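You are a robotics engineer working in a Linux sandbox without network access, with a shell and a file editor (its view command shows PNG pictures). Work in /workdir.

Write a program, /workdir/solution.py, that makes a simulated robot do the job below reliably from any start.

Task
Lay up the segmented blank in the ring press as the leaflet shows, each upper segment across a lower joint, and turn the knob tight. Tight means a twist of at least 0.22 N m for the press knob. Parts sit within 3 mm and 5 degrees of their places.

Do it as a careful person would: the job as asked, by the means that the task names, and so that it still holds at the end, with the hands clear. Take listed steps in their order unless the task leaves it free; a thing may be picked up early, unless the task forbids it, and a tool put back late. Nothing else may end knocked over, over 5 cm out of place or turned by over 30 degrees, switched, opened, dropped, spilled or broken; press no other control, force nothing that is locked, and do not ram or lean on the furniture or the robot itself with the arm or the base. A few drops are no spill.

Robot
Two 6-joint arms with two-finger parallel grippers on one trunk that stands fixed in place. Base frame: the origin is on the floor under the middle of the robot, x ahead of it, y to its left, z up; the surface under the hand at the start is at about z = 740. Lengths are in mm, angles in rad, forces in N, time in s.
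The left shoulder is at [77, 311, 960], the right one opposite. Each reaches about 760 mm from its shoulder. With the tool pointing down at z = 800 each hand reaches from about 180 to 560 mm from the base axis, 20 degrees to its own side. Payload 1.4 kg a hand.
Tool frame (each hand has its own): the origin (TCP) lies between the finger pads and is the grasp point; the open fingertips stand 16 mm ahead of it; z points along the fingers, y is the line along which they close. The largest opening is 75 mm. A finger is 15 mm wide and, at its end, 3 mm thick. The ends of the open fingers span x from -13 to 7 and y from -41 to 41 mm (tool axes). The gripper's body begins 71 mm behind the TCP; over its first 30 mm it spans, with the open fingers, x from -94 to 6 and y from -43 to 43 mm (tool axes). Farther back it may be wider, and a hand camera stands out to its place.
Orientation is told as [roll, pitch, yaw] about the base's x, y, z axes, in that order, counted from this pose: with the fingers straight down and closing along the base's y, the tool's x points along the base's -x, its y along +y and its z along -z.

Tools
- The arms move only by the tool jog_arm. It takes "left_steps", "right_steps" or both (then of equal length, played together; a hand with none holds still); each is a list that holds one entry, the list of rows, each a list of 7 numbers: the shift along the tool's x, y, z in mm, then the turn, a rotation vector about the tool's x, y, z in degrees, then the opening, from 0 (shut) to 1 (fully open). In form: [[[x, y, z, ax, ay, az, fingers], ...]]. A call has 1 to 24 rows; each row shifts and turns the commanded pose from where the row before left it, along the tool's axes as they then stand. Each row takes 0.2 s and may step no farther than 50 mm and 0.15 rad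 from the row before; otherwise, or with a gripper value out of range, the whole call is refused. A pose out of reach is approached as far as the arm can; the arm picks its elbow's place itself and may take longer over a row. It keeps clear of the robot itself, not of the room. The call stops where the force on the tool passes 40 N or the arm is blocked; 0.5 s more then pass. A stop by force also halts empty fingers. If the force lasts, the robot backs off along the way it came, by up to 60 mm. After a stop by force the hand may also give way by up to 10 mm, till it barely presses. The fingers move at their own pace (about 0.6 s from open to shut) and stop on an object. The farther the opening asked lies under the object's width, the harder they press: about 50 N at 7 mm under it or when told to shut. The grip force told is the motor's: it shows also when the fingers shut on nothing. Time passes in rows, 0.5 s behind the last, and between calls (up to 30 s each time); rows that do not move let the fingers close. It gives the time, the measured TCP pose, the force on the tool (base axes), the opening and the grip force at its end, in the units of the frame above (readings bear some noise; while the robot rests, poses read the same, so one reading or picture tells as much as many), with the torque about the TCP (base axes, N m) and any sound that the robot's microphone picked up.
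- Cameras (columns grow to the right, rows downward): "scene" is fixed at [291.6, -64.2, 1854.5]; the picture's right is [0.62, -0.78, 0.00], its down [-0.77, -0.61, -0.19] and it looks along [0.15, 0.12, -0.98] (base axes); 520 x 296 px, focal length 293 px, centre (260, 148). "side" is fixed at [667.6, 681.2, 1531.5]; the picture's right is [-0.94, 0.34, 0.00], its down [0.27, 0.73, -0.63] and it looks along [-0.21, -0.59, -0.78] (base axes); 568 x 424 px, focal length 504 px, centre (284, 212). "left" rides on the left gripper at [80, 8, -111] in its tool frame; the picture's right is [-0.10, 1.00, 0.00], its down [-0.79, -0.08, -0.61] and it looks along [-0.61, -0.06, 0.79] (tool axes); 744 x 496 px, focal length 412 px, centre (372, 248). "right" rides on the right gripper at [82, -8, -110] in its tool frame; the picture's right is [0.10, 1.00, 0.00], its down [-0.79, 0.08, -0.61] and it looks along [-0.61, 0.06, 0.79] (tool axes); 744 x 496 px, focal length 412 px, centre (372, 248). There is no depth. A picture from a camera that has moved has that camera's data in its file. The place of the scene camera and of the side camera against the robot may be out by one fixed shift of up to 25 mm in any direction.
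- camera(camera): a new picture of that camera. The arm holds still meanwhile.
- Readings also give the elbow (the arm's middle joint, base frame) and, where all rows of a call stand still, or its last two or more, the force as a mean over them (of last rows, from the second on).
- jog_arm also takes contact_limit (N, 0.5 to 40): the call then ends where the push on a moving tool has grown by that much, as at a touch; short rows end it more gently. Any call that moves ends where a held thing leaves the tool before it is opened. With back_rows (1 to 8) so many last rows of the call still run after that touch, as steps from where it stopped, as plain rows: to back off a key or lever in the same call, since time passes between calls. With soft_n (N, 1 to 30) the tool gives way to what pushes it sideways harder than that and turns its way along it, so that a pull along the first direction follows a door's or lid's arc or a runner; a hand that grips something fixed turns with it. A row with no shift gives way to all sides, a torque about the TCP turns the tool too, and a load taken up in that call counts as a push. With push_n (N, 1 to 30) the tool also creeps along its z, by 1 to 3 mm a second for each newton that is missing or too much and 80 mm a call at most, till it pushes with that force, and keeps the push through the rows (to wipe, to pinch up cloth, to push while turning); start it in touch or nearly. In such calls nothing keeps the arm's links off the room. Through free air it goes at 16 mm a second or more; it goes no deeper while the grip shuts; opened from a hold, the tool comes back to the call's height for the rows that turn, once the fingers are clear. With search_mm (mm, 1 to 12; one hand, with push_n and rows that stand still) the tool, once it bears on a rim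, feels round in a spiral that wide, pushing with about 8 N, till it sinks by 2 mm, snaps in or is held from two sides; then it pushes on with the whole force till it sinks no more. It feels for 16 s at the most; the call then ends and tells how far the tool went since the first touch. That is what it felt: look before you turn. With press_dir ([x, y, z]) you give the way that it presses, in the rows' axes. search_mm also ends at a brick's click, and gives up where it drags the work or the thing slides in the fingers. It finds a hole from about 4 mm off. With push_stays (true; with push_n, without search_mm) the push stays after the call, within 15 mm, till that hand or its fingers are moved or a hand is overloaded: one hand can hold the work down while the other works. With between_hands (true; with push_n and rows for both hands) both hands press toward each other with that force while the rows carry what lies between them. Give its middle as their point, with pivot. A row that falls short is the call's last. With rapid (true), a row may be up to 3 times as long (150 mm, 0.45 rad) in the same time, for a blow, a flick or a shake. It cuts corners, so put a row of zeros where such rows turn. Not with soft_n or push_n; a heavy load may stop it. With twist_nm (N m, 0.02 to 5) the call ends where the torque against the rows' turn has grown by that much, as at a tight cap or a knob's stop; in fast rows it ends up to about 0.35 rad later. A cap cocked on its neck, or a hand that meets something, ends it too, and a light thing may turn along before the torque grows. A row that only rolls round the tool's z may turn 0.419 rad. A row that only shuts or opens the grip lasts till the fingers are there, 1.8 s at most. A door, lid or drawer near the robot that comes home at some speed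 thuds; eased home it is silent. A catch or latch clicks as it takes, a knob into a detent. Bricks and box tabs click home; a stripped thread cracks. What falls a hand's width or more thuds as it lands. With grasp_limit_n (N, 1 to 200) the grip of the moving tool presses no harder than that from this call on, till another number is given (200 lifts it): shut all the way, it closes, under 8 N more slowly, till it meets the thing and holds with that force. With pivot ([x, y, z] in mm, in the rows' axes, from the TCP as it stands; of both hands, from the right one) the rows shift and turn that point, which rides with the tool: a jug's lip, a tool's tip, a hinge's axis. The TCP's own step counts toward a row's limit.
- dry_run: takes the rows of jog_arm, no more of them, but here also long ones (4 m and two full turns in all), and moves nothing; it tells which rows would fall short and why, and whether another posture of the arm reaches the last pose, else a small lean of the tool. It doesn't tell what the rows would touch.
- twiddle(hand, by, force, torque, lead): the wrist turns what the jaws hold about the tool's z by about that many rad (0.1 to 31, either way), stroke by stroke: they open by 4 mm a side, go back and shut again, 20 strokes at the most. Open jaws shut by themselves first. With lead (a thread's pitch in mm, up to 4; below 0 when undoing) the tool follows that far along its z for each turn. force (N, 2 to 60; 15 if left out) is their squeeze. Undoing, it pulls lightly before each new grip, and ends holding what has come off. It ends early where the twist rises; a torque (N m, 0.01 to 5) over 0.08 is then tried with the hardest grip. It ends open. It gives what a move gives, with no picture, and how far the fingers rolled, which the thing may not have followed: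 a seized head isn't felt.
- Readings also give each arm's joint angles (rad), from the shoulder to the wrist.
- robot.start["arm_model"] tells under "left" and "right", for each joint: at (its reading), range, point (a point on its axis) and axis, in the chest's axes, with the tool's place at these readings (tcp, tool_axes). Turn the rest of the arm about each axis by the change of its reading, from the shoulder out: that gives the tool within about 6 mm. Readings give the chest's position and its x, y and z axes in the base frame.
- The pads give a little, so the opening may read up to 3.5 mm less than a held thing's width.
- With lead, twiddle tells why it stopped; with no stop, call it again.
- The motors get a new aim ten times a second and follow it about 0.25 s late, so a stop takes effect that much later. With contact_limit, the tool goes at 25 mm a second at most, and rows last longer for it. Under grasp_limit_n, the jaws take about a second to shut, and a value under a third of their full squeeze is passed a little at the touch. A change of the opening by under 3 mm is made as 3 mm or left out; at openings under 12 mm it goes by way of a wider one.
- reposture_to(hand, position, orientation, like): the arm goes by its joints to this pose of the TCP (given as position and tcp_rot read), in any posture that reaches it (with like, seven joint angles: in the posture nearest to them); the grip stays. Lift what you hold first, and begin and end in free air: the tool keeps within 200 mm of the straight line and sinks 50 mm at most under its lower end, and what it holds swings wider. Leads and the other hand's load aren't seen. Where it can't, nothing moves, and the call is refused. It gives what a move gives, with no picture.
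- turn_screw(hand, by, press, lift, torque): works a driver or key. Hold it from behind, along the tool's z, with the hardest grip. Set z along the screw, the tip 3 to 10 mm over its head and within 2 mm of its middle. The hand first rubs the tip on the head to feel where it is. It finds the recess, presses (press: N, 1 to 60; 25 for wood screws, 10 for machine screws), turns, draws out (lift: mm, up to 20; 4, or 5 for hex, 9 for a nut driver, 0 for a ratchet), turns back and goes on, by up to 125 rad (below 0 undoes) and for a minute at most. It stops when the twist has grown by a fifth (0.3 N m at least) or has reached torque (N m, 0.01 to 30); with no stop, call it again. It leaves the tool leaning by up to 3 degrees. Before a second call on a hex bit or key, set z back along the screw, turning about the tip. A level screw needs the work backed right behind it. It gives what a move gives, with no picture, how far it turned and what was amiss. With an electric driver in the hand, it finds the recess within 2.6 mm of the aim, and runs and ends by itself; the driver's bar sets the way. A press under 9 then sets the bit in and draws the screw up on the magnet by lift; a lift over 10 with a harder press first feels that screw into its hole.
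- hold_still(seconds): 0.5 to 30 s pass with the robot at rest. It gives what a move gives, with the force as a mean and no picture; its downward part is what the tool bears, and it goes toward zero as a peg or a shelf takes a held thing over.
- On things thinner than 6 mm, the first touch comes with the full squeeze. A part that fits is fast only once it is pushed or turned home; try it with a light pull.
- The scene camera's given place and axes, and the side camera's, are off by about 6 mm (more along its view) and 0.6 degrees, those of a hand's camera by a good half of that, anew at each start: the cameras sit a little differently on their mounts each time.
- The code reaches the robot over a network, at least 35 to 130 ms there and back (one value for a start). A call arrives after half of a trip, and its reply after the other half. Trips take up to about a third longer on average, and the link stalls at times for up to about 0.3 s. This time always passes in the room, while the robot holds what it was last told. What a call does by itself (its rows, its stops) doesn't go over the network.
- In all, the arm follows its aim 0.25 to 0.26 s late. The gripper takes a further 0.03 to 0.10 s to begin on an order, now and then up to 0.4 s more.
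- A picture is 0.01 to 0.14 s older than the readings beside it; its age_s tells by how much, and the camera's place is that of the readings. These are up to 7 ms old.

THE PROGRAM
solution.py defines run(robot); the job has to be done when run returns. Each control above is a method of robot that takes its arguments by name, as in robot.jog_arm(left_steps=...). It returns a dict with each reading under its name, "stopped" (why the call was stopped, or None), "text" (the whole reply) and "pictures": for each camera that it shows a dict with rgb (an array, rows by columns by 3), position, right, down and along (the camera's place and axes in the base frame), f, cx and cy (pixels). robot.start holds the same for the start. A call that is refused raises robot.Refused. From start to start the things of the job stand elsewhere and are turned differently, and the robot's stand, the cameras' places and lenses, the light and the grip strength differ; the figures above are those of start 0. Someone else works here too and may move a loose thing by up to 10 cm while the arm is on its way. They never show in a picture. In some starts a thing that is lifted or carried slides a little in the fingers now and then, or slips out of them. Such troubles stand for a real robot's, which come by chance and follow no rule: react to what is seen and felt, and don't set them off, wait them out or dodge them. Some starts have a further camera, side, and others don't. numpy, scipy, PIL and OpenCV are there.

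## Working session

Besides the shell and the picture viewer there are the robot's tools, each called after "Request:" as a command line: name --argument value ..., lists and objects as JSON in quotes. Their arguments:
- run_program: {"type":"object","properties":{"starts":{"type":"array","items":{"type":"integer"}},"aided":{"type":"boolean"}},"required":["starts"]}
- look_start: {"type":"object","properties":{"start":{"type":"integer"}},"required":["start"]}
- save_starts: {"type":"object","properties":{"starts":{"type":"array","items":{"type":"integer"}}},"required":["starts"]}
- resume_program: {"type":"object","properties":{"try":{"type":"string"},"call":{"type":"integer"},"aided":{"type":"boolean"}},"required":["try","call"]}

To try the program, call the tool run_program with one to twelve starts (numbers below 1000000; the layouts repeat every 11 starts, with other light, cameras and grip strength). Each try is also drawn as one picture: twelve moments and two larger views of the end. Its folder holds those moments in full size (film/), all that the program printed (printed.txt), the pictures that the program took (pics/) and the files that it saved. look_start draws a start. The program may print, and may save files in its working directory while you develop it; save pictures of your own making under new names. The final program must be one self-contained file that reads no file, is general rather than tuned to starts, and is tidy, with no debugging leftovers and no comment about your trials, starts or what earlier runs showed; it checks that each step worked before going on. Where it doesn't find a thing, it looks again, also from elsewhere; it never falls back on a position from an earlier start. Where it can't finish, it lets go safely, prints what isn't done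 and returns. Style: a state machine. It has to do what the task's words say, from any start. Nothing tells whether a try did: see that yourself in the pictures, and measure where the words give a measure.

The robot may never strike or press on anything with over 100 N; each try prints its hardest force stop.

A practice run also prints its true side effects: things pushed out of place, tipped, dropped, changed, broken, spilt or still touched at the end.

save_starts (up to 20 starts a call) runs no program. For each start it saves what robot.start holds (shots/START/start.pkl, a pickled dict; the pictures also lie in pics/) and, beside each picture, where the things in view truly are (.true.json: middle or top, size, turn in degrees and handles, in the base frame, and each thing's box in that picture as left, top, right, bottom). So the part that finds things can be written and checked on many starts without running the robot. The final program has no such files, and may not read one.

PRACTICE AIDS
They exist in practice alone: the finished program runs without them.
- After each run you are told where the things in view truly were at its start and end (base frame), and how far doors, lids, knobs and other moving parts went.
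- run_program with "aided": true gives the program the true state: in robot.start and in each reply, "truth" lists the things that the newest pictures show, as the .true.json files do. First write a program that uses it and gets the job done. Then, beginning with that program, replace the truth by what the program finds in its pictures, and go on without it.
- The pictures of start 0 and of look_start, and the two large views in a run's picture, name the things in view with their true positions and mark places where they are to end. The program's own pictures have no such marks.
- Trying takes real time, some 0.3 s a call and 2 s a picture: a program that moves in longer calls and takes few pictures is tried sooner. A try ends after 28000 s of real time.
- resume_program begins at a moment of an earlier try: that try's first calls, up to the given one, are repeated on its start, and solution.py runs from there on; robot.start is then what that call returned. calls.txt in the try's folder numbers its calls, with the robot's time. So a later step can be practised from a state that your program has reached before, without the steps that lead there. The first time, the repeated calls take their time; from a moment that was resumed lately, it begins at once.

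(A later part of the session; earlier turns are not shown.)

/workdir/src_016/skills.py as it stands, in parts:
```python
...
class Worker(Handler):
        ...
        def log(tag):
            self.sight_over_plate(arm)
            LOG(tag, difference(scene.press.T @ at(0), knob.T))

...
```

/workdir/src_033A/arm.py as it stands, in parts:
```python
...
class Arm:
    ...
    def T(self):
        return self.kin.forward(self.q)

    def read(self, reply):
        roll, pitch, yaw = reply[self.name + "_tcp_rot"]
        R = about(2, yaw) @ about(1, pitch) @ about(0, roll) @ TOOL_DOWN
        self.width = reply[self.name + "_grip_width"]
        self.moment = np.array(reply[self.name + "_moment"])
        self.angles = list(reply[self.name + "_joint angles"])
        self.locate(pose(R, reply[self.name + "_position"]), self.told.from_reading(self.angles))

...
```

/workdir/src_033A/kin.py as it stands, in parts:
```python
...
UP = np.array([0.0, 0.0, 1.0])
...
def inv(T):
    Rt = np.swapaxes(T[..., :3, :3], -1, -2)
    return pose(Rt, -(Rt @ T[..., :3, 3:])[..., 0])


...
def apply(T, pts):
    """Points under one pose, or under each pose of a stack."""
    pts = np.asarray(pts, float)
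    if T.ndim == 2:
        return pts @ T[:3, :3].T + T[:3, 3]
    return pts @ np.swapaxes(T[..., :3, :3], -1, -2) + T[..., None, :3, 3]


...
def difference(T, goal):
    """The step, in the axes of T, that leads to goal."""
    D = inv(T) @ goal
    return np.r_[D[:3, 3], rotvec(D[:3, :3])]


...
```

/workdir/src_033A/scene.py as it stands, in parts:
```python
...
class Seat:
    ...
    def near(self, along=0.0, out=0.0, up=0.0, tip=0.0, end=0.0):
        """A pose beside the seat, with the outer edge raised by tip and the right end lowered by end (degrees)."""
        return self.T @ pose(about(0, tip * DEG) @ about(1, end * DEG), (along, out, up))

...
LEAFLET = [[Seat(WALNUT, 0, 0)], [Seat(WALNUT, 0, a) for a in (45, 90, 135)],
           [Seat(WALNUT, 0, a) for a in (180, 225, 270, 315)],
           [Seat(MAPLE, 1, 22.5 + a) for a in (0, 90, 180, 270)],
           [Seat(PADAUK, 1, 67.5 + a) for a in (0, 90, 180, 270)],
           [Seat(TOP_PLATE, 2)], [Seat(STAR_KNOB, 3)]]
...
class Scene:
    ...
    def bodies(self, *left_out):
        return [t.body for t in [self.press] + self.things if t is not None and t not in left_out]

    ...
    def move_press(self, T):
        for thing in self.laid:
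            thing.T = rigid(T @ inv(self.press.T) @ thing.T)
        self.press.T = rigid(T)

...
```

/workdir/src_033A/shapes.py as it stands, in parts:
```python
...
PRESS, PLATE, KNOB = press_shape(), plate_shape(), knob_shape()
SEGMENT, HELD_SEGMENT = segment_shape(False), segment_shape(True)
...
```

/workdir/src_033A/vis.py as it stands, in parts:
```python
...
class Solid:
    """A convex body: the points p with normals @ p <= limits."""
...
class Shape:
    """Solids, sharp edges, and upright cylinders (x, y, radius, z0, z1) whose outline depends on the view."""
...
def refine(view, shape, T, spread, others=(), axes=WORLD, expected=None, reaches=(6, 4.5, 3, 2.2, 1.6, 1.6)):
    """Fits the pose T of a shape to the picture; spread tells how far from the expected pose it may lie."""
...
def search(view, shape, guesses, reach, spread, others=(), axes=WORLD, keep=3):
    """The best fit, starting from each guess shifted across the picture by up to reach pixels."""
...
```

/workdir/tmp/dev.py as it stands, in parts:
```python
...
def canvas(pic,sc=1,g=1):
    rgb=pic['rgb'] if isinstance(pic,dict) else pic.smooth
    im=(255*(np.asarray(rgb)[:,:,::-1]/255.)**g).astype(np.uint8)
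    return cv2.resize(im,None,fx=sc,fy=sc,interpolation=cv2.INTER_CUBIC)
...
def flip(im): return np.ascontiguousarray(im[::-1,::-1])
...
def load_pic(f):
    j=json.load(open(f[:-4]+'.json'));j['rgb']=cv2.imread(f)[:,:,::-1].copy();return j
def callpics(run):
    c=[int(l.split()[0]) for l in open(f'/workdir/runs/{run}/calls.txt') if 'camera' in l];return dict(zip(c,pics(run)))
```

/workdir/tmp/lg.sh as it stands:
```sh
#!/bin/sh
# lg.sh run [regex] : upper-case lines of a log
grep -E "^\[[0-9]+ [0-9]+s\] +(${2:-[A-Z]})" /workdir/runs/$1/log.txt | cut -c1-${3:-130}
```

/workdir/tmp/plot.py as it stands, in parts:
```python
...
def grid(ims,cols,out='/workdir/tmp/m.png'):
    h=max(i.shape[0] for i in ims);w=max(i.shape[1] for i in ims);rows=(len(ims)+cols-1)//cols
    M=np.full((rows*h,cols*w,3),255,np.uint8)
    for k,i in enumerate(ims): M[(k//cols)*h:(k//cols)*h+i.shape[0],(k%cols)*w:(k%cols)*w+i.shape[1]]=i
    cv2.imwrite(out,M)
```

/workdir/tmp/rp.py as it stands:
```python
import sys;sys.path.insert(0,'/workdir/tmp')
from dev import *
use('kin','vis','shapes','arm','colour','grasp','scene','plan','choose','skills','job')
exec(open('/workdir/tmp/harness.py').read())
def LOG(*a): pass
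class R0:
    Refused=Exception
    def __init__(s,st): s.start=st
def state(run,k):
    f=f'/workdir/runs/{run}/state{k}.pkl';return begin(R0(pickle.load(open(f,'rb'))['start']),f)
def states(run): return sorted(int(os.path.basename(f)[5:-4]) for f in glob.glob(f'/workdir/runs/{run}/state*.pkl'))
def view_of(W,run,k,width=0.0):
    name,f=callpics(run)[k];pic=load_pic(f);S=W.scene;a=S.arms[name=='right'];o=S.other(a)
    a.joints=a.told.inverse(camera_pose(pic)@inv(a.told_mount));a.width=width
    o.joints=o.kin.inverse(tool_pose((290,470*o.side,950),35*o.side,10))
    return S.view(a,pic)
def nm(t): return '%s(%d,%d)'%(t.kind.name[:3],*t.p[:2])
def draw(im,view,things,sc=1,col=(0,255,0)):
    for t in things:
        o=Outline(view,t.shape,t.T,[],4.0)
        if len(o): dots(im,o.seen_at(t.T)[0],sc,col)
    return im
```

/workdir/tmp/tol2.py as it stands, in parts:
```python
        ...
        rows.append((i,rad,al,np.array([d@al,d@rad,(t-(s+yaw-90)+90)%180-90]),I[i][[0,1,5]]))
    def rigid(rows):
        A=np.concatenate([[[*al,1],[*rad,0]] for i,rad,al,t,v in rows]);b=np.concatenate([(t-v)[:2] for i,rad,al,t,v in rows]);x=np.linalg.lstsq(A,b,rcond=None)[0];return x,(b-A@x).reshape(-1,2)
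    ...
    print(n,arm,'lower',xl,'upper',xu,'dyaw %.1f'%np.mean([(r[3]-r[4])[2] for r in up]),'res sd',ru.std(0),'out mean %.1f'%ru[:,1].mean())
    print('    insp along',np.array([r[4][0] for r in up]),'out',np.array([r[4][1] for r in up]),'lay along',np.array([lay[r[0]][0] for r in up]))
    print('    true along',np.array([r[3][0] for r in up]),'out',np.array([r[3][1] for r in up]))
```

```bash
cd /workdir && sed -i 's/lay\[r\[0\]\]\[0\]/lay.get(r[0],[np.nan])[0]/' tmp/tol2.py && python3 tmp/tol2.py 033 tmp/end033.txt; tmp/lg.sh 033_start35 "LAID|TROUBLE|UNSEAT|state nudge|centred|landed" 130 | tail -n 42
```

```text
35 left lower [0.7 0.3 1.1] upper [ 1.2 -0.1  1. ] dyaw -1.8 res sd [1.1 0.5] out mean -0.1
    insp along [-0.7 -1.3 -0.2  0.5 -1.3  0.1 -0.5  0.5] out [ 1.1  1.  -0.2  1.2  0.5  1.7  1.   0.4] lay along [-0.7 -0.5 -0.4  nan -0.9 -0.4  0.3  0.1]
    true along [ 1.   2.9  1.7  0.1 -0.1 -0.3  0.3 -0.3] out [ 2.8  1.1 -0.8 -0.  -0.   0.9  0.9  0.9]
36 left lower [ 0.6 -0.2  0.5] upper [ 0.5 -0.5  1.1] dyaw -1.4 res sd [0.6 0.4] out mean 0.0
    insp along [-0.8  0.8  2.   0.4 -0.8 -0.5  0.5] out [0.2 0.4 1.4 0.2 0.8 0.5 0.8] lay along [-0.8 -0.  -0.5 -0.4  0.7 -0.  -0.6]
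    true along [ 0.3  2.1  2.3  0.8 -0.3  1.6  1.6] out [ 0.9  0.2 -0.2 -0.4  0.9  1.5  1.7]
37 left lower [ 0.  -0.5  0.4] upper [ 0.4 -1.2  1.2] dyaw -0.9 res sd [0.7 0.5] out mean 0.3
    insp along [ 0.2 -1.  -1.  -1.1  0.2  0.  -1. ] out [ 0.6 -0.1 -0.3  1.   0.8  1.   0.9] lay along [-0.1  0.  -0.5  0.4  0.   0.5  0.4]
    true along [ 2.5  2.3 -0.5 -1.2 -0.6  1.6  1.6] out [ 1.1 -0.2 -0.9  0.5  1.3  1.5  1.7]
38 right lower [ 0.6 -0.1 -0.5] upper [-0.3  0.3 -0.9] dyaw 0.2 res sd [0.4 0.5] out mean -0.3
    insp along [ 1.1  1.8 -0.7  0.3 -0.6 -0.5  0.2] out [ 1.3 -0.1  0.5  0.7  1.1  1.2  0.1] lay along [ 0.3 -1.3 -1.2 -1.6 -0.   0.7  0.9]
    true along [ 0.3  0.5 -1.6 -1.2 -0.6 -0.8 -1. ] out [ 0.6 -0.5  1.3  0.9  0.9 -0.  -0. ]
39 left lower [ 0.1 -1.2  0.3] upper [-0.2 -0.9  0.7] dyaw -1.8 res sd [0.4 0.4] out mean 0.1
    insp along [-0.8 -1.2  0.6  1.7  1.8 -0.6  0.3] out [0.6 1.5 1.2 0.3 0.3 0.7 0.4] lay along [ 0.3 -0.2  0.2 -0.3  0.1 -0.8 -0.3]
    true along [1.2 0.1 0.7 1.6 1.9 0.7 1.4] out [-0.1  0.8  1.1  0.8  1.6  1.1  0.3]
40 right lower [-0.2  0.4  0.5] upper [-0.2  0.2  0.6] dyaw -0.8 res sd [0.4 0.3] out mean -0.2
    insp along [ 0.3  1.  -0.1 -0.8  0.9  0.3  0.7 -1. ] out [1.3 0.1 1.3 1.2 1.8 0.9 0.1 0.6] lay along [-0.  -0.  -0.6 -1.3  0.7  0.7 -0.   1.4]
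    true along [ 0.7  0.5 -0.3  0.1  1.9  1.4  1.2  0.1] out [ 1.1 -0.1  1.5  0.8  1.7  0.3 -0.1  0.8]
42 left lower [ 0.9 -1.   0. ] upper [ 0.1 -1.   0.8] dyaw -0.8 res sd [0.6 0.4] out mean 0.2
    insp along [-0.3  0.7 -1.3 -1.   0.5  1.2 -0.2 -1.7] out [0.3 1.  1.1 1.6 1.1 0.5 0.4 0.7] lay along [ 0.4  1.  -0.8 -0.7 -0.   0.   0.3 -0. ]
    true along [ 1.3  2.3 -0.7 -0.5  0.3  0.2  0.3  0.9] out [1.  0.3 0.1 1.8 1.  1.1 1.  1.8]
43 left lower [-0.3  0.1  0.4] upper [-0.1  0.9  0.1] dyaw -0.0 res sd [0.7 0.5] out mean 0.3
    insp along [-1.4 -1.8 -0.1 -0.8  0.5  0.8 -0.5  0.1] out [-0.1  0.5  1.2  1.   0.9  0.1  0.2  0.9] lay along [ 0.1  0.4 -0.4 -0.8  0.7  0.8 -0.1 -0.4]
    true along [-1.9 -1.  -0.6  1.2  1.2  1.  -0.5 -1.6] out [-0.6  2.1  2.1  1.8  1.3 -0.4 -0.1  0.8]
44 left lower [-0.9 -1.5 -0.4] upper [ 0.  -1.4  0.4] dyaw -0.9 res sd [0.9 0.4] out mean -0.3
    insp along [ 0.5 -0.4  0.2 -0.2  1.5  2.2  0.6 -0.3] out [0.4 1.2 1.3 1.9 1.2 0.7 1.6 0. ] lay along [ 0.2  0.6 -0.6 -1.3 -0.   2.1 -0.2 -1.8]
    true along [ 1.7  0.1 -0.5  0.3 -0.1  1.2  1.6  2.9] out [-0.  -0.7 -0.1  1.5  0.8  1.8  2.2  0.3]
45 right lower [ 0.1  0.4 -0.2] upper [-0.3  1.3  0.3] dyaw -0.1 res sd [0.2 0.5] out mean 0.1
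    insp along [-1.3 -1.3  0.3 -1.7 -0.8  0.1 -1.6 -1.8] out [0.4 1.3 1.3 0.9 0.5 1.1 1.8 0.5] lay along [-0.7 -1.1 -0.6 -1.7 -0.   0.5  0.7  0.3]
    true along [-2.5 -1.6  1.  -0.3  0.7  1.4 -1.9 -2.6] out [ 1.3  2.2  2.1  1.7  1.1  0.3 -0.  -0.4]
[186 396s] LAID wal 1 [-2.5  0.2  0.2 -0.  -0.2 -0.4] True
[210 435s] LAID wal 2 [-0.7  0.6 -0.   0.   0.  -0.1] True
[234 467s] LAID wal 3 [-1.  -0.4 -0.   0.  -0.   0.2] True
[259 506s] LAID wal 4 [-0.6  0.3 -0.3 -0.   0.  -0.4] True
[282 546s] LAID wal 5 [-1.  -0.5 -0.2 -0.  -0.1  0.1] True
[301 575s] LAID wal 6 [-1.6 -0.3 -0.1 -0.  -0.   0.1] True
[322 610s] LAID wal 7 [-1.9 -0.3 -0.1  0.  -0.   0.5] True
[364 681s] LAID wal 8 [-1.3 -0.2 -0.1  0.  -0.  -0.7] True
[389 726s] landed [-0.4  0.9  0.2  0.7  1.2  0.7]
[393 731s] centred [-0.6  1.1 -0.1  0.1 -0.1  0.4]
[398 735s] centred [-0.4 -0.8 -0.1  0.  -0.1  1. ]
[398 735s] LAID map 10 [-0.4 -0.2 -0.1  0.  -0.1  1. ] True
[425 775s] landed [-0.9 -0.1 -0.1  0.6 -0.6  0.4]
[427 777s] centred [-0.9 -0.3 -0.   0.   0.5  0.7]
[427 777s] LAID map 11 [-0.9  0.3 -0.   0.   0.5  0.7] True
[447 808s] landed [ 0.1  0.5 -0.4 -0.   0.1  0. ]
[449 810s] centred [ 0.3  0.5 -0.3 -0.1  0.1 -0. ]
[449 810s] LAID map 12 [ 0.3  1.1 -0.3 -0.1  0.1 -0. ] True
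[488 872s] landed [-0.7 -0.9 -0.4  0.  -0.2  0.2]
[494 878s] centred [-0.7  0.7  0.  -0.  -0.4 -0.5]
[494 878s] LAID map 9 [-0.7  1.3  0.  -0.  -0.4 -0.5] True
[528 932s] landed [-0.3 -0.7  0.  -0.9 -0.1  0.3]
[538 942s] centred [ 0.5 -0.4  0.   0.1  0.1 -0.2]
[538 942s] LAID pad 15 [-0.4  1.1  0.   0.1  0.1 -0.2] True
[566 983s] landed [-0.1 -0.7  0.1 -0.1  1.3  0.8]
[583 998s] centred [ 0.4 -0.1 -0.2 -0.1  0.1  0.9]
[583 998s] LAID pad 16 [ 0.1  0.5 -0.2 -0.1  0.1  0.9] True
[603 1030s] landed [-0.3  0.2  0.1 -0.   0.4  0.3]
[611 1038s] centred [-0.5 -0.2  0.  -0.  -0.1 -0.4]
[611 1038s] LAID pad 13 [-0.5  1.   0.  -0.  -0.1 -0.4] True
[651 1104s] landed [ 0.1  0.8  0.1 -0.1  0.  -0.2]
[664 1117s] TROUBLE the press is not where it was
[707 1191s] LAID plate [ 0.3 -0.9 -0.8  0.1 -0.1 -7.4]
```

```bash
cd /workdir && tmp/lg.sh 033_start35 "state|STROKE|STEADY|KNOB|PLATE" 120 | tail -n 36; cat tmp/k7.py
```

```text
[664 1117s] state recover
[665 1123s] state look_again
[668 1129s] state choose
[668 1129s] state inspect
[674 1143s] state choose
[674 1143s] state pick
[682 1158s] state lay_plate
[702 1184s] PLATE [ -0.4  -0.7 -16.8  -0.1   0.7   0.1]
[704 1187s] PLATE [ 0.3 -0.7 -0.3 -0.   0.2  0.2]
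[707 1191s] state choose
[707 1191s] state pick
[717 1211s] state start_knob
[727 1225s] KNOB [ 1.5  1.3 -0.9  0.3 -0.8  1. ]
[728 1229s] KNOB [  1.2  -0.6  -3.3   0.3  -0.8 -59.2]
[729 1232s] KNOB rise [-1.1 -0.3  1.5]
[731 1235s] state choose
[731 1235s] state tighten
[731 1235s] STROKES left 20 35 120
[739 1257s] STEADY [-3.2 -0.7 -7.9] [3.2, 0.7, 7.9]
[748 1272s] STROKE [  1.    0.3   4.6   0.4  -0.2 -24.6] 0 180 [-0.6 -0.  -0.9] [490.  102.3] 9.00
[754 1285s] STROKE [   1.2    0.2    4.3    0.4    0.3 -142.8] 2 303 [-0.9 -0.6  0.3] [488.8 100.1] 8.70
[759 1296s] STROKE [ 1.5  0.2  3.8  0.1 -0.5 99. ] 4 427 [-0.6 -1.1 -0.6] [488.5 100.6] 8.70
[764 1307s] STROKE [  1.6   0.1   3.4   0.4  -0.2 -24.8] 0 547 [-0.1 -0.9  1.6] [488.7 100.2] 8.80
[769 1318s] STROKE [   1.7    0.1    3.     0.4    0.3 -142.6] 2 670 [-0.7 -0.6 -0.7] [488.6 100.5] 8.60
[774 1329s] STROKE [ 1.6 -0.1  2.6  0.1 -0.5 96. ] 1 791 [ 0.2 -0.7  0.3] [488.7 100.8] 8.80
[779 1340s] STROKE [  1.7  -0.    2.1   0.4  -0.2 -21.6] 3 914 [-0.4 -1.6  0.1] [488.3 100.6] 8.70
[784 1351s] STROKE [   1.8   -0.1    1.7    0.4    0.3 -144.9] 0 1034 [-1.1 -0.4  0.4] [488.3 100.4] 8.50
[789 1363s] STROKE [ 1.7 -0.1  1.3  0.1 -0.5 98.3] 3 1157 [ 0.8 -1.1 -0.2] [488.1 100.5] 9.30
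[794 1374s] STROKE [  1.9  -0.1   0.8   0.4  -0.2 -24.7] 0 1278 [-1.5 -0.6 -1. ] [488.3 100.5] 8.40
[799 1385s] STROKE [   1.8   -0.1    0.5    0.4    0.3 -142.3] 3 1401 [-0.5 -2.  -1. ] [488.1 100.5] 8.60
[804 1396s] STROKE [ 1.9 -0.  -0.   0.1 -0.5 97.3] 2 1523 [-1.1 -0.7 -1.2] [488.2 100.6] 8.70
[809 1407s] STROKE [  1.9  -0.   -0.5   0.4  -0.2 -23.1] 2 1645 [-0.1 -1.2 -0.8] [488.3 100.9] 8.50
[815 1423s] STROKE [   1.8   -0.1   -0.8    0.4    0.3 -142.6] 2 1768 [-1.6 -0.4 -0.7] [488.2 100.8] 9.10
[820 1436s] STROKE [ 1.9 -0.2 -1.2  0.1 -0.5 94.8] 0 1888 [-3.  -0.6 -1.9] [488.  100.7] 8.70
[826 1454s] STROKE [  1.7  -0.2  -1.3   0.4  -0.2 -23.3] 2 2010 [-2.5 -0.5 -0.3] [488.4 100.4] 8.80
[832 1466s] STROKE [   1.4    0.1   -1.3    0.4    0.3 -142.9] 2 2016 [ 1.5  0.5 -0.6] [488.6 100.2] -0.10
from rp import *
import sys
run=sys.argv[1];ims=[];cp=callpics(run)
for k in map(int,sys.argv[2].split(',')):
    k=min(cp,key=lambda c:abs(c-k));im=flip(canvas(load_pic(cp[k][1]),1,.8))[170:496,90:654];cv2.putText(im,str(k),(4,16),0,.6,(0,255,255),2);ims.append(im)
grid(ims,3)
```

```bash
cd /workdir/tmp && python3 - <<'EOF'
from rp import *
run='033_start35';cp=callpics(run);ks=[k for k in sorted(cp) if k>=668];print([(k,cp[k][0][0]) for k in ks])
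ims=[]
for k in (670,705,749,780,827):
    k=min(cp,key=lambda c:abs(c-k));im=flip(canvas(load_pic(cp[k][1]),1,.8));cv2.putText(im,str(k),(4,16),0,.6,(0,255,255),2);ims.append(im)
grid(ims[:1]+ims[1:2]+ims[2:3]+ims[4:],2)
EOF
```

```text
[(668, 'l'), (670, 'l'), (674, 'r'), (677, 'r'), (682, 'r'), (685, 'r'), (688, 'l'), (689, 'l'), (691, 'l'), (696, 'l'), (700, 'l'), (702, 'l'), (704, 'l'), (707, 'l'), (712, 'l'), (717, 'l'), (720, 'l'), (722, 'l'), (725, 'l'), (742, 'l'), (744, 'l'), (750, 'l'), (756, 'l'), (761, 'l'), (766, 'l'), (771, 'l'), (776, 'l'), (781, 'l'), (786, 'l'), (791, 'l'), (796, 'l'), (801, 'l'), (806, 'l'), (811, 'l'), (817, 'l'), (822, 'l'), (828, 'l')]
```

View /workdir/tmp/m.png

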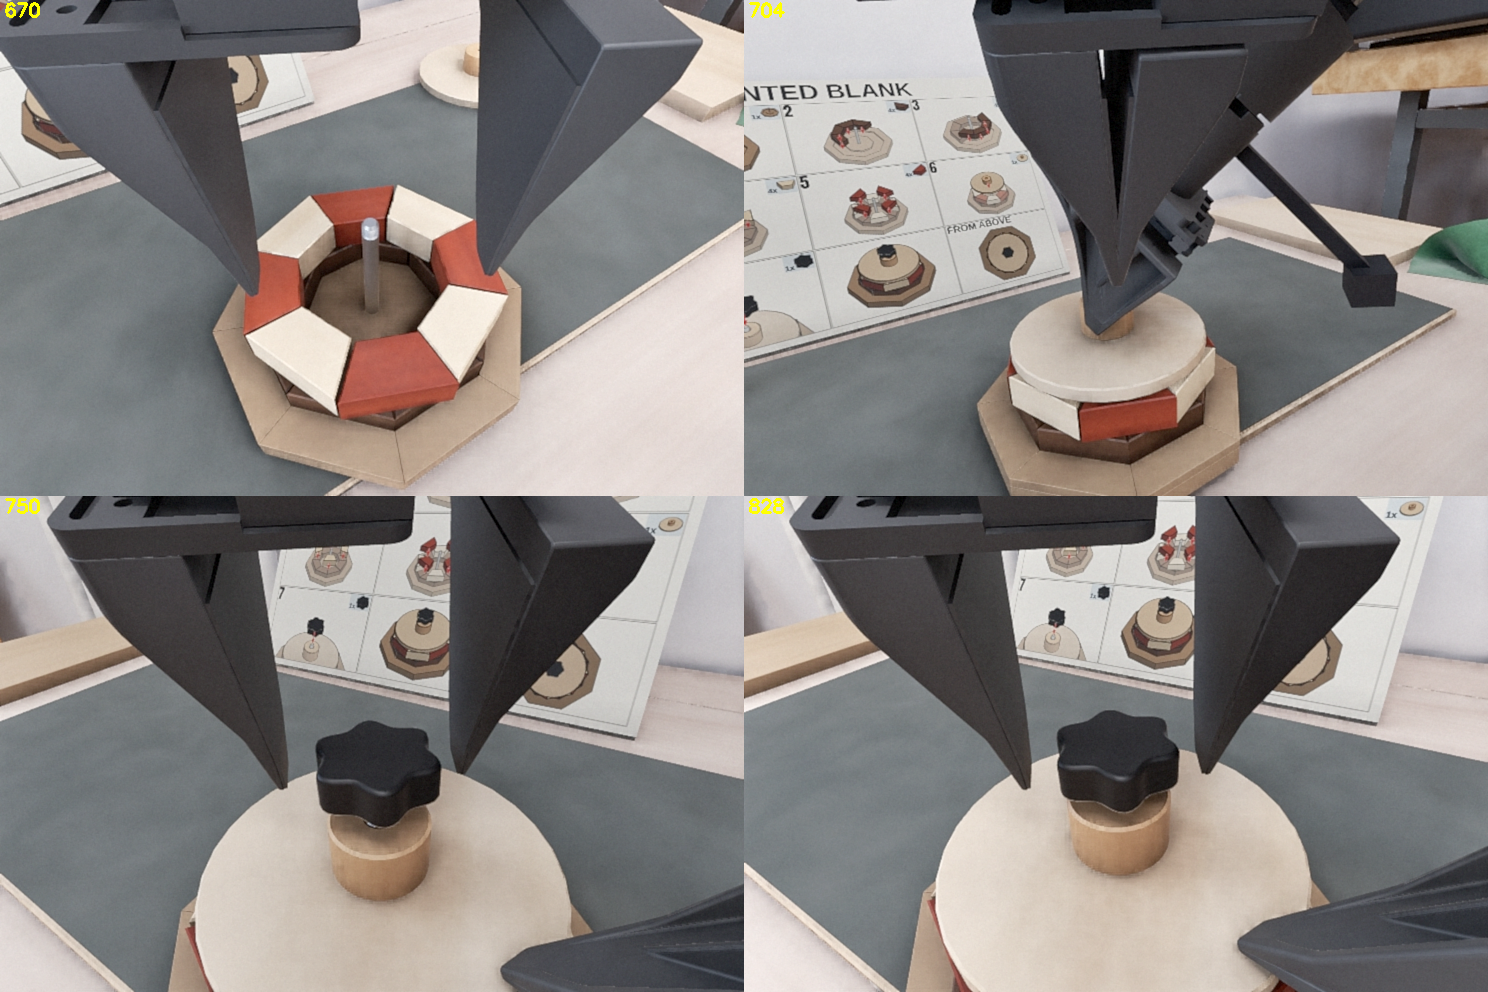

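```bash
cd /workdir && python3 - <<'EOF'
s=open('tmp/tol2.py').read()
s=s[:s.index("    def rigid(rows)")]+'''    def rigid(rows,j):
        A=np.concatenate([[[*r[2],1,0],[*r[1],0,1]] for r in rows]);b=np.concatenate([r[j][:2] for r in rows]);x=np.linalg.lstsq(A,b,rcond=None)[0];return x,(b-A@x).reshape(-1,2).std(0)
    lo=[r for r in rows if r[0]<9];up=[r for r in rows if r[0]>8]
    arm=[l for l in L if 'STROKES' in l][-1].split()[3][0]
    pl=[l for l in L if 'LAID plate' in l][-1].split('plate')[1][:12];kn=[l for l in L if ' STROKE [' in l]
    print(n,arm,'LOW true',*rigid(lo,3),'insp',*rigid(lo,4),'| UP true',*rigid(up,3),'insp',*rigid(up,4),pl,kn[0].split('STROKE')[1][:14],kn[-1].split('STROKE')[1][:15])
'''
open('tmp/tol3.py','w').write(s)
EOF
python3 tmp/tol3.py 033 tmp/end033.txt; for s in 35 36 37 38 39 40 42 43 44 45; do tmp/lg.sh 033_start$s "STEADY" 100; done
```

```text
35 l LOW true [0.7 0.3 1.1 0. ] [0.4 0.3] insp [-0.1  0.   0.   0.3] [0.9 0.3] | UP true [ 1.1 -0.3  0.7  0.7] [0.6 0.7] insp [-0.1 -0.1 -0.4  0.8] [0.7 0.5]  [ 0.3 -0.9   [  1.    0.3   [   1.4    0.1
36 l LOW true [ 0.5 -0.1  0.6 -0. ] [0.3 0.4] insp [-0.1  0.1  0.1  0.3] [0.6 0.2] | UP true [ 0.8 -0.1  1.3  0.7] [0.8 0.3] insp [0.2 0.4 0.2 0.7] [0.8 0.5]  [ 0.3  0.6   [  0.4   1.    [  0.4   1.6  
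37 l LOW true [-0.1 -0.1  0.4  0.1] [0.4 0.4] insp [-0.1  0.4 -0.   0.3] [0.8 0.5] | UP true [ 0.2 -1.5  0.7  0.9] [0.6 0.5] insp [-0.2 -0.3 -0.5  0.6] [0.6 0.4]  [ 0.3 -0.1   [  0.8   0.2   [   1.3    0.1
38 r LOW true [ 0.   0.4 -0.2 -0. ] [0.3 0.2] insp [-0.6  0.5  0.3  0.1] [0.9 0.6] | UP true [-0.1 -0.2 -0.6  0.4] [0.7 0.6] insp [ 0.2 -0.5  0.3  0.7] [0.6 0.6]  [-0.2 -0.1   [ -0.1  -1.1   [   0.2    0.4
39 l LOW true [-0.  -0.5  0.4  0.2] [0.3 0.2] insp [-0.1  0.7  0.1  0.2] [0.7 0.4] | UP true [-0.5 -0.   1.1  0.9] [0.5 0.4] insp [-0.3  0.8  0.3  0.8] [0.7 0.4]  [-0.4 -0.3   [  0.8  -0.2   [   0.9   -0.4
40 r LOW true [0.1 0.2 0.3 0. ] [0.3 0.3] insp [ 0.3 -0.2 -0.2  0.1] [0.9 0.3] | UP true [-0.5  0.2  0.7  0.7] [0.5 0.6] insp [-0.3  0.1  0.2  0.9] [0.7 0.5]  [ 0.1  0.5   [  0.1  -0.7   [  -0.     1.8
42 l LOW true [ 1.1 -0.5  0.2  0. ] [0.4 0.3] insp [0.3 0.4 0.2 0. ] [0.6 0.3] | UP true [-0.1 -0.6  0.5  1. ] [0.7 0.5] insp [-0.3  0.4 -0.3  0.8] [0.9 0.2]  [ 0.5 -0.3   [ 0.9  1.   5  [   0.7    0.8
43 l LOW true [-0.   0.3  0.4  0.3] [0.4 0.3] insp [0.3 0.2 0.  0.2] [0.8 0.4] | UP true [-0.6  1.3 -0.3  0.9] [0.3 0.7] insp [-0.6  0.4 -0.4  0.6] [0.6 0.4]  [-0.2 -0.3   [  0.6   0.6   [   0.1    0.1
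44 l LOW true [-0.6 -1.  -0.  -0.2] [0.3 0.3] insp [0.3 0.5 0.3 0.1] [0.6 0.4] | UP true [-0.6 -1.1  0.9  0.7] [0.5 0.5] insp [-0.7  0.3  0.5  1. ] [0.6 0.5]  [-0.1  0.5   [ 0.7  0.7  4  [  0.3   1.1  
45 r LOW true [ 0.1  0.7  0.1 -0.1] [0.4 0.4] insp [0.  0.4 0.3 0.2] [0.7 0.3] | UP true [-0.2  1.5 -0.7  1. ] [0.9 0.4] insp [ 0.   0.2 -1.   1. ] [0.7 0.5]  [-0.3 -0.7   [  0.3   0.1   [   0.4    0.3
[739 1257s] STEADY [-3.2 -0.7 -7.9] [3.2, 0.7, 7.9]
[894 1506s] STEADY [-3.  -0.  -6.9] [5.0, 2.3, 7.9]
[793 1221s] STEADY [-2.3  0.  -6.5] [0.3, 0.7, 9.0]
[731 1187s] STEADY [-0.1  3.4 -4.4] [3.5, -1.3, 8.9]
[847 1449s] STEADY [-1.4  1.1 -4.2] [-3.1, 0.4, 9.6]
[916 1556s] STEADY [-0.9 -0.  -6.3] [2.2, 1.6, 9.4]
[782 1261s] STEADY [-0.2  1.4 -4. ] [-2.4, 0.1, 8.3]
[785 1230s] STEADY [-1.7 -0.4 -4.9] [-2.6, -0.5, 8.9]
[762 1244s] STEADY [-2.1 -0.5 -6.7] [-2.9, -0.3, 9.2]
[987 1582s] STEADY [-0.4 -0.7 -5.1] [0.6, 0.1, 7.9]
[778 1322s] STEADY [-2.9  0.5 -5.6] [-0.3, 0.3, 10.3]
```

```bash
cd /workdir && python3 - <<'EOF'
import numpy as np
r=np.random.default_rng(0);a=np.radians(22.5+45*np.arange(8));N=40000
def mc(rm=.45,rs=.65,ts=.6,al=.5,om=.8,os=.45,rnd=False):
    t=r.normal(0,ts,(N,2));rot=r.normal(rm,rs,(N,1))
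    A=rot+t[:,:1]*np.sin(a)-t[:,1:]*np.cos(a)+r.normal(0,al,(N,8));O=om+t[:,:1]*np.cos(a)+t[:,1:]*np.sin(a)+r.normal(0,os,(N,8))
    if rnd:
        u=r.uniform(-.5,.5,(N,2));A=A+r.uniform(-.5,.5,(N,8))+r.uniform(-.45,.45,(N,1))+u[:,:1]*np.sin(a)-u[:,1:]*np.cos(a);O=O+r.uniform(-.5,.5,(N,8))+u[:,:1]*np.cos(a)+u[:,1:]*np.sin(a)
    m=np.hypot(A,O).max(1);return np.percentile(m,[10,50,90]).round(2),(m>3).mean().round(3)
print('rounded',mc(rnd=True));print('now',mc());print('rot0',mc(rm=0));print('out.3',mc(om=.3));print('both',mc(rm=0,om=.3));print('both+',mc(rm=0,om=.3,rs=.45,ts=.45))
EOF
```

```text
rounded (array([1.76, 2.42, 3.29]), np.float64(0.186))
now (array([1.63, 2.22, 3.  ]), np.float64(0.1))
rot0 (array([1.59, 2.15, 2.88]), np.float64(0.072))
out.3 (array([1.31, 1.93, 2.78]), np.float64(0.059))
both (array([1.26, 1.85, 2.64]), np.float64(0.036))
both+ (array([1.13, 1.59, 2.19]), np.float64(0.003))
```

```bash
cd /workdir/tmp && cat > y1.py <<'EOF'
from rp import *
import re
def ring_shape(S):
    up=[t for t in S.laid if t.seat.layer==1];P=inv(S.press.T)
    solids=[Solid(apply(P@t.T,SEGMENT.solids[0].corners*.985)) for t in up];edges=[apply(P@t.T,SEGMENT.edges) for t in up]
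    return Shape(solids,edges)
def ring_fit(W,v,R,plate=None):
    S=W.scene;up=[t for t in S.laid if t.seat.layer==1]
    extra=[] if plate is None else [(PLATE.solids,S.press.T@plate,1.5)]
    v.blockers=v.blockers+extra
    fit=search(v,PRESS,[S.press.T],14,(12,12,5,1.5,1.5,4),S.bodies(S.press));S.move_press(fit.T)
    for _ in range(2): fit=refine(v,PRESS,S.press.T,(12,12,5,1.5,1.5,4),S.bodies(S.press),reaches=(2.2,1.6,1.6,1.6));S.move_press(fit.T)
    r=refine(v,R,S.press.T,(3,3,.2,.1,.1,3),S.bodies(*up),reaches=(3,2.2,1.6,1.6,1.6,1.6))
    d=difference(S.press.T,r.T);return np.array([d[0],d[1],-d[5]*52]),fit.quality,r.quality
if __name__=='__main__':
  for n in sys.argv[2:]:
    run=f'{sys.argv[1]}_start{n}';L=open(f'/workdir/runs/{run}/log.txt').read().split('\n');cp=callpics(run)
    k0=[int(l[1:].split()[0]) for l in L if 'state lay_plate' in l][-1];k1=[int(l[1:].split()[0]) for l in L if 'LAID plate' in l][-1]
    W=state(run,max(s for s in states(run) if s<=k0));S=W.scene;S.things=S.laid;R=ring_shape(S);out=[]
    ks=[k for k in sorted(cp) if k0<k<=k1 and cp[k][0]==cp[k1][0]]
    for k in ks[1:3]+ks[-3:]:
        v=view_of(W,run,k,0.);d,q,qr=ring_fit(W,v,R,LEAFLET[5][0].near(up=0 if k>=ks[-2] else 22));out.append('%d %s %.2f %.2f'%(k,d.round(1),q,qr))
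    print(n,*out,sep=' | ')
EOF
python3 y1.py 033 35 36 37 38 39 40 42 43 44 45
```

```text
35 | 689 [-0.  -0.   0.1] 0.90 0.73 | 691 [-0.  -0.   0.1] 0.89 0.69 | 702 [-0.  -0.   0.1] 0.90 0.71 | 704 [-0.  -0.  -0.1] 0.89 0.70 | 707 [-0.2  0.1 -0.1] 0.90 0.67
36 | 849 [-0.1  0.1 -0. ] 0.89 0.78 | 851 [-0.1  0.1 -0. ] 0.90 0.77 | 856 [-0.1  0.  -0. ] 0.89 0.72 | 858 [ 0.1 -0.  -0. ] 0.86 0.75 | 861 [-0.1 -0.1 -0.1] 0.90 0.78
37 | 732 [-0.1  0.  -0.1] 0.81 0.70 | 734 [-0.1  0.1 -0.1] 0.81 0.68 | 745 [-0.1  0.1 -0. ] 0.81 0.68 | 747 [-0.2  0.2 -0. ] 0.82 0.69 | 750 [-0.3  0.3 -0. ] 0.82 0.69
38 | 674 [-0.3  0.8 -0.1] 0.82 0.71 | 676 [-0.3  0.6 -0.1] 0.82 0.67 | 695 [-0.2  0.7 -0. ] 0.83 0.66 | 697 [-0.2  0.7 -0. ] 0.82 0.71 | 700 [-0.3  0.8 -0.1] 0.82 0.69
39 | 855 [ 0.2 -0.1  0.1] 0.87 0.79 | 857 [ 0.2 -0.1  0. ] 0.87 0.80 | 880 [ 0.1 -0.1  0. ] 0.87 0.78 | 882 [0.1 0.  0. ] 0.88 0.84 | 885 [-0.   0.1  0.1] 0.87 0.81
40 | 731 [0.1 0.5 0. ] 0.80 0.75 | 733 [0.1 0.5 0. ] 0.80 0.74 | 740 [ 0.   0.5 -0.1] 0.81 0.75 | 742 [0.5 0.2 0. ] 0.84 0.64 | 745 [0.2 0.3 0. ] 0.84 0.64
42 | 741 [-0.1  0.7  0.1] 0.82 0.69 | 743 [-0.2  0.6  0.1] 0.82 0.70 | 751 [-0.2  0.6  0.1] 0.81 0.68 | 753 [-0.1  0.6  0. ] 0.82 0.71 | 756 [-0.3  0.7  0.1] 0.82 0.71
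43 | 708 [ 0.   0.2 -0.2] 0.86 0.82 | 710 [ 0.1  0.2 -0.2] 0.86 0.80 | 725 [ 0.1  0.2 -0.1] 0.85 0.79 | 727 [ 0.1  0.1 -0.1] 0.88 0.81 | 730 [-0.1  0.2 -0.1] 0.88 0.79
44 | 890 [ 0.5  0.1 -0.4] 0.80 0.61 | 892 [ 0.4  0.  -0.3] 0.80 0.61 | 906 [ 0.4  0.  -0.3] 0.80 0.61 | 908 [ 0.4  0.1 -0.5] 0.81 0.59 | 911 [ 0.3  0.1 -0.4] 0.80 0.58
45 | 732 [ 0.1 -0.2  0. ] 0.87 0.85 | 734 [ 0.1 -0.2  0.1] 0.88 0.82 | 743 [ 0.1 -0.2  0.1] 0.88 0.81 | 745 [ 0.  -0.2  0. ] 0.90 0.84 | 748 [-0.1 -0.1  0.1] 0.90 0.84
```

```bash
cd /workdir && ls && wc -l src/*.py solution.py && cat build.sh
```

```text
build.sh
pics
runs
shots
sol_033.py
solution.py
src
src_015
src_016
src_017
src_018
src_020
src_021
src_030
src_033
src_033A
start0
tmp
   242 src/arm.py
   274 src/choose.py
    69 src/colour.py
    63 src/devarm.py
    34 src/grasp.py
   260 src/job.py
   160 src/kin.py
   123 src/plan.py
   403 src/scene.py
    98 src/shapes.py
   723 src/skills.py
   294 src/vis.py
  2753 solution.py
  5496 total
#!/bin/sh
cd /workdir; cat src/kin.py src/vis.py src/shapes.py src/arm.py src/colour.py src/grasp.py src/scene.py src/plan.py src/choose.py src/skills.py src/job.py "$@" > solution.py
```

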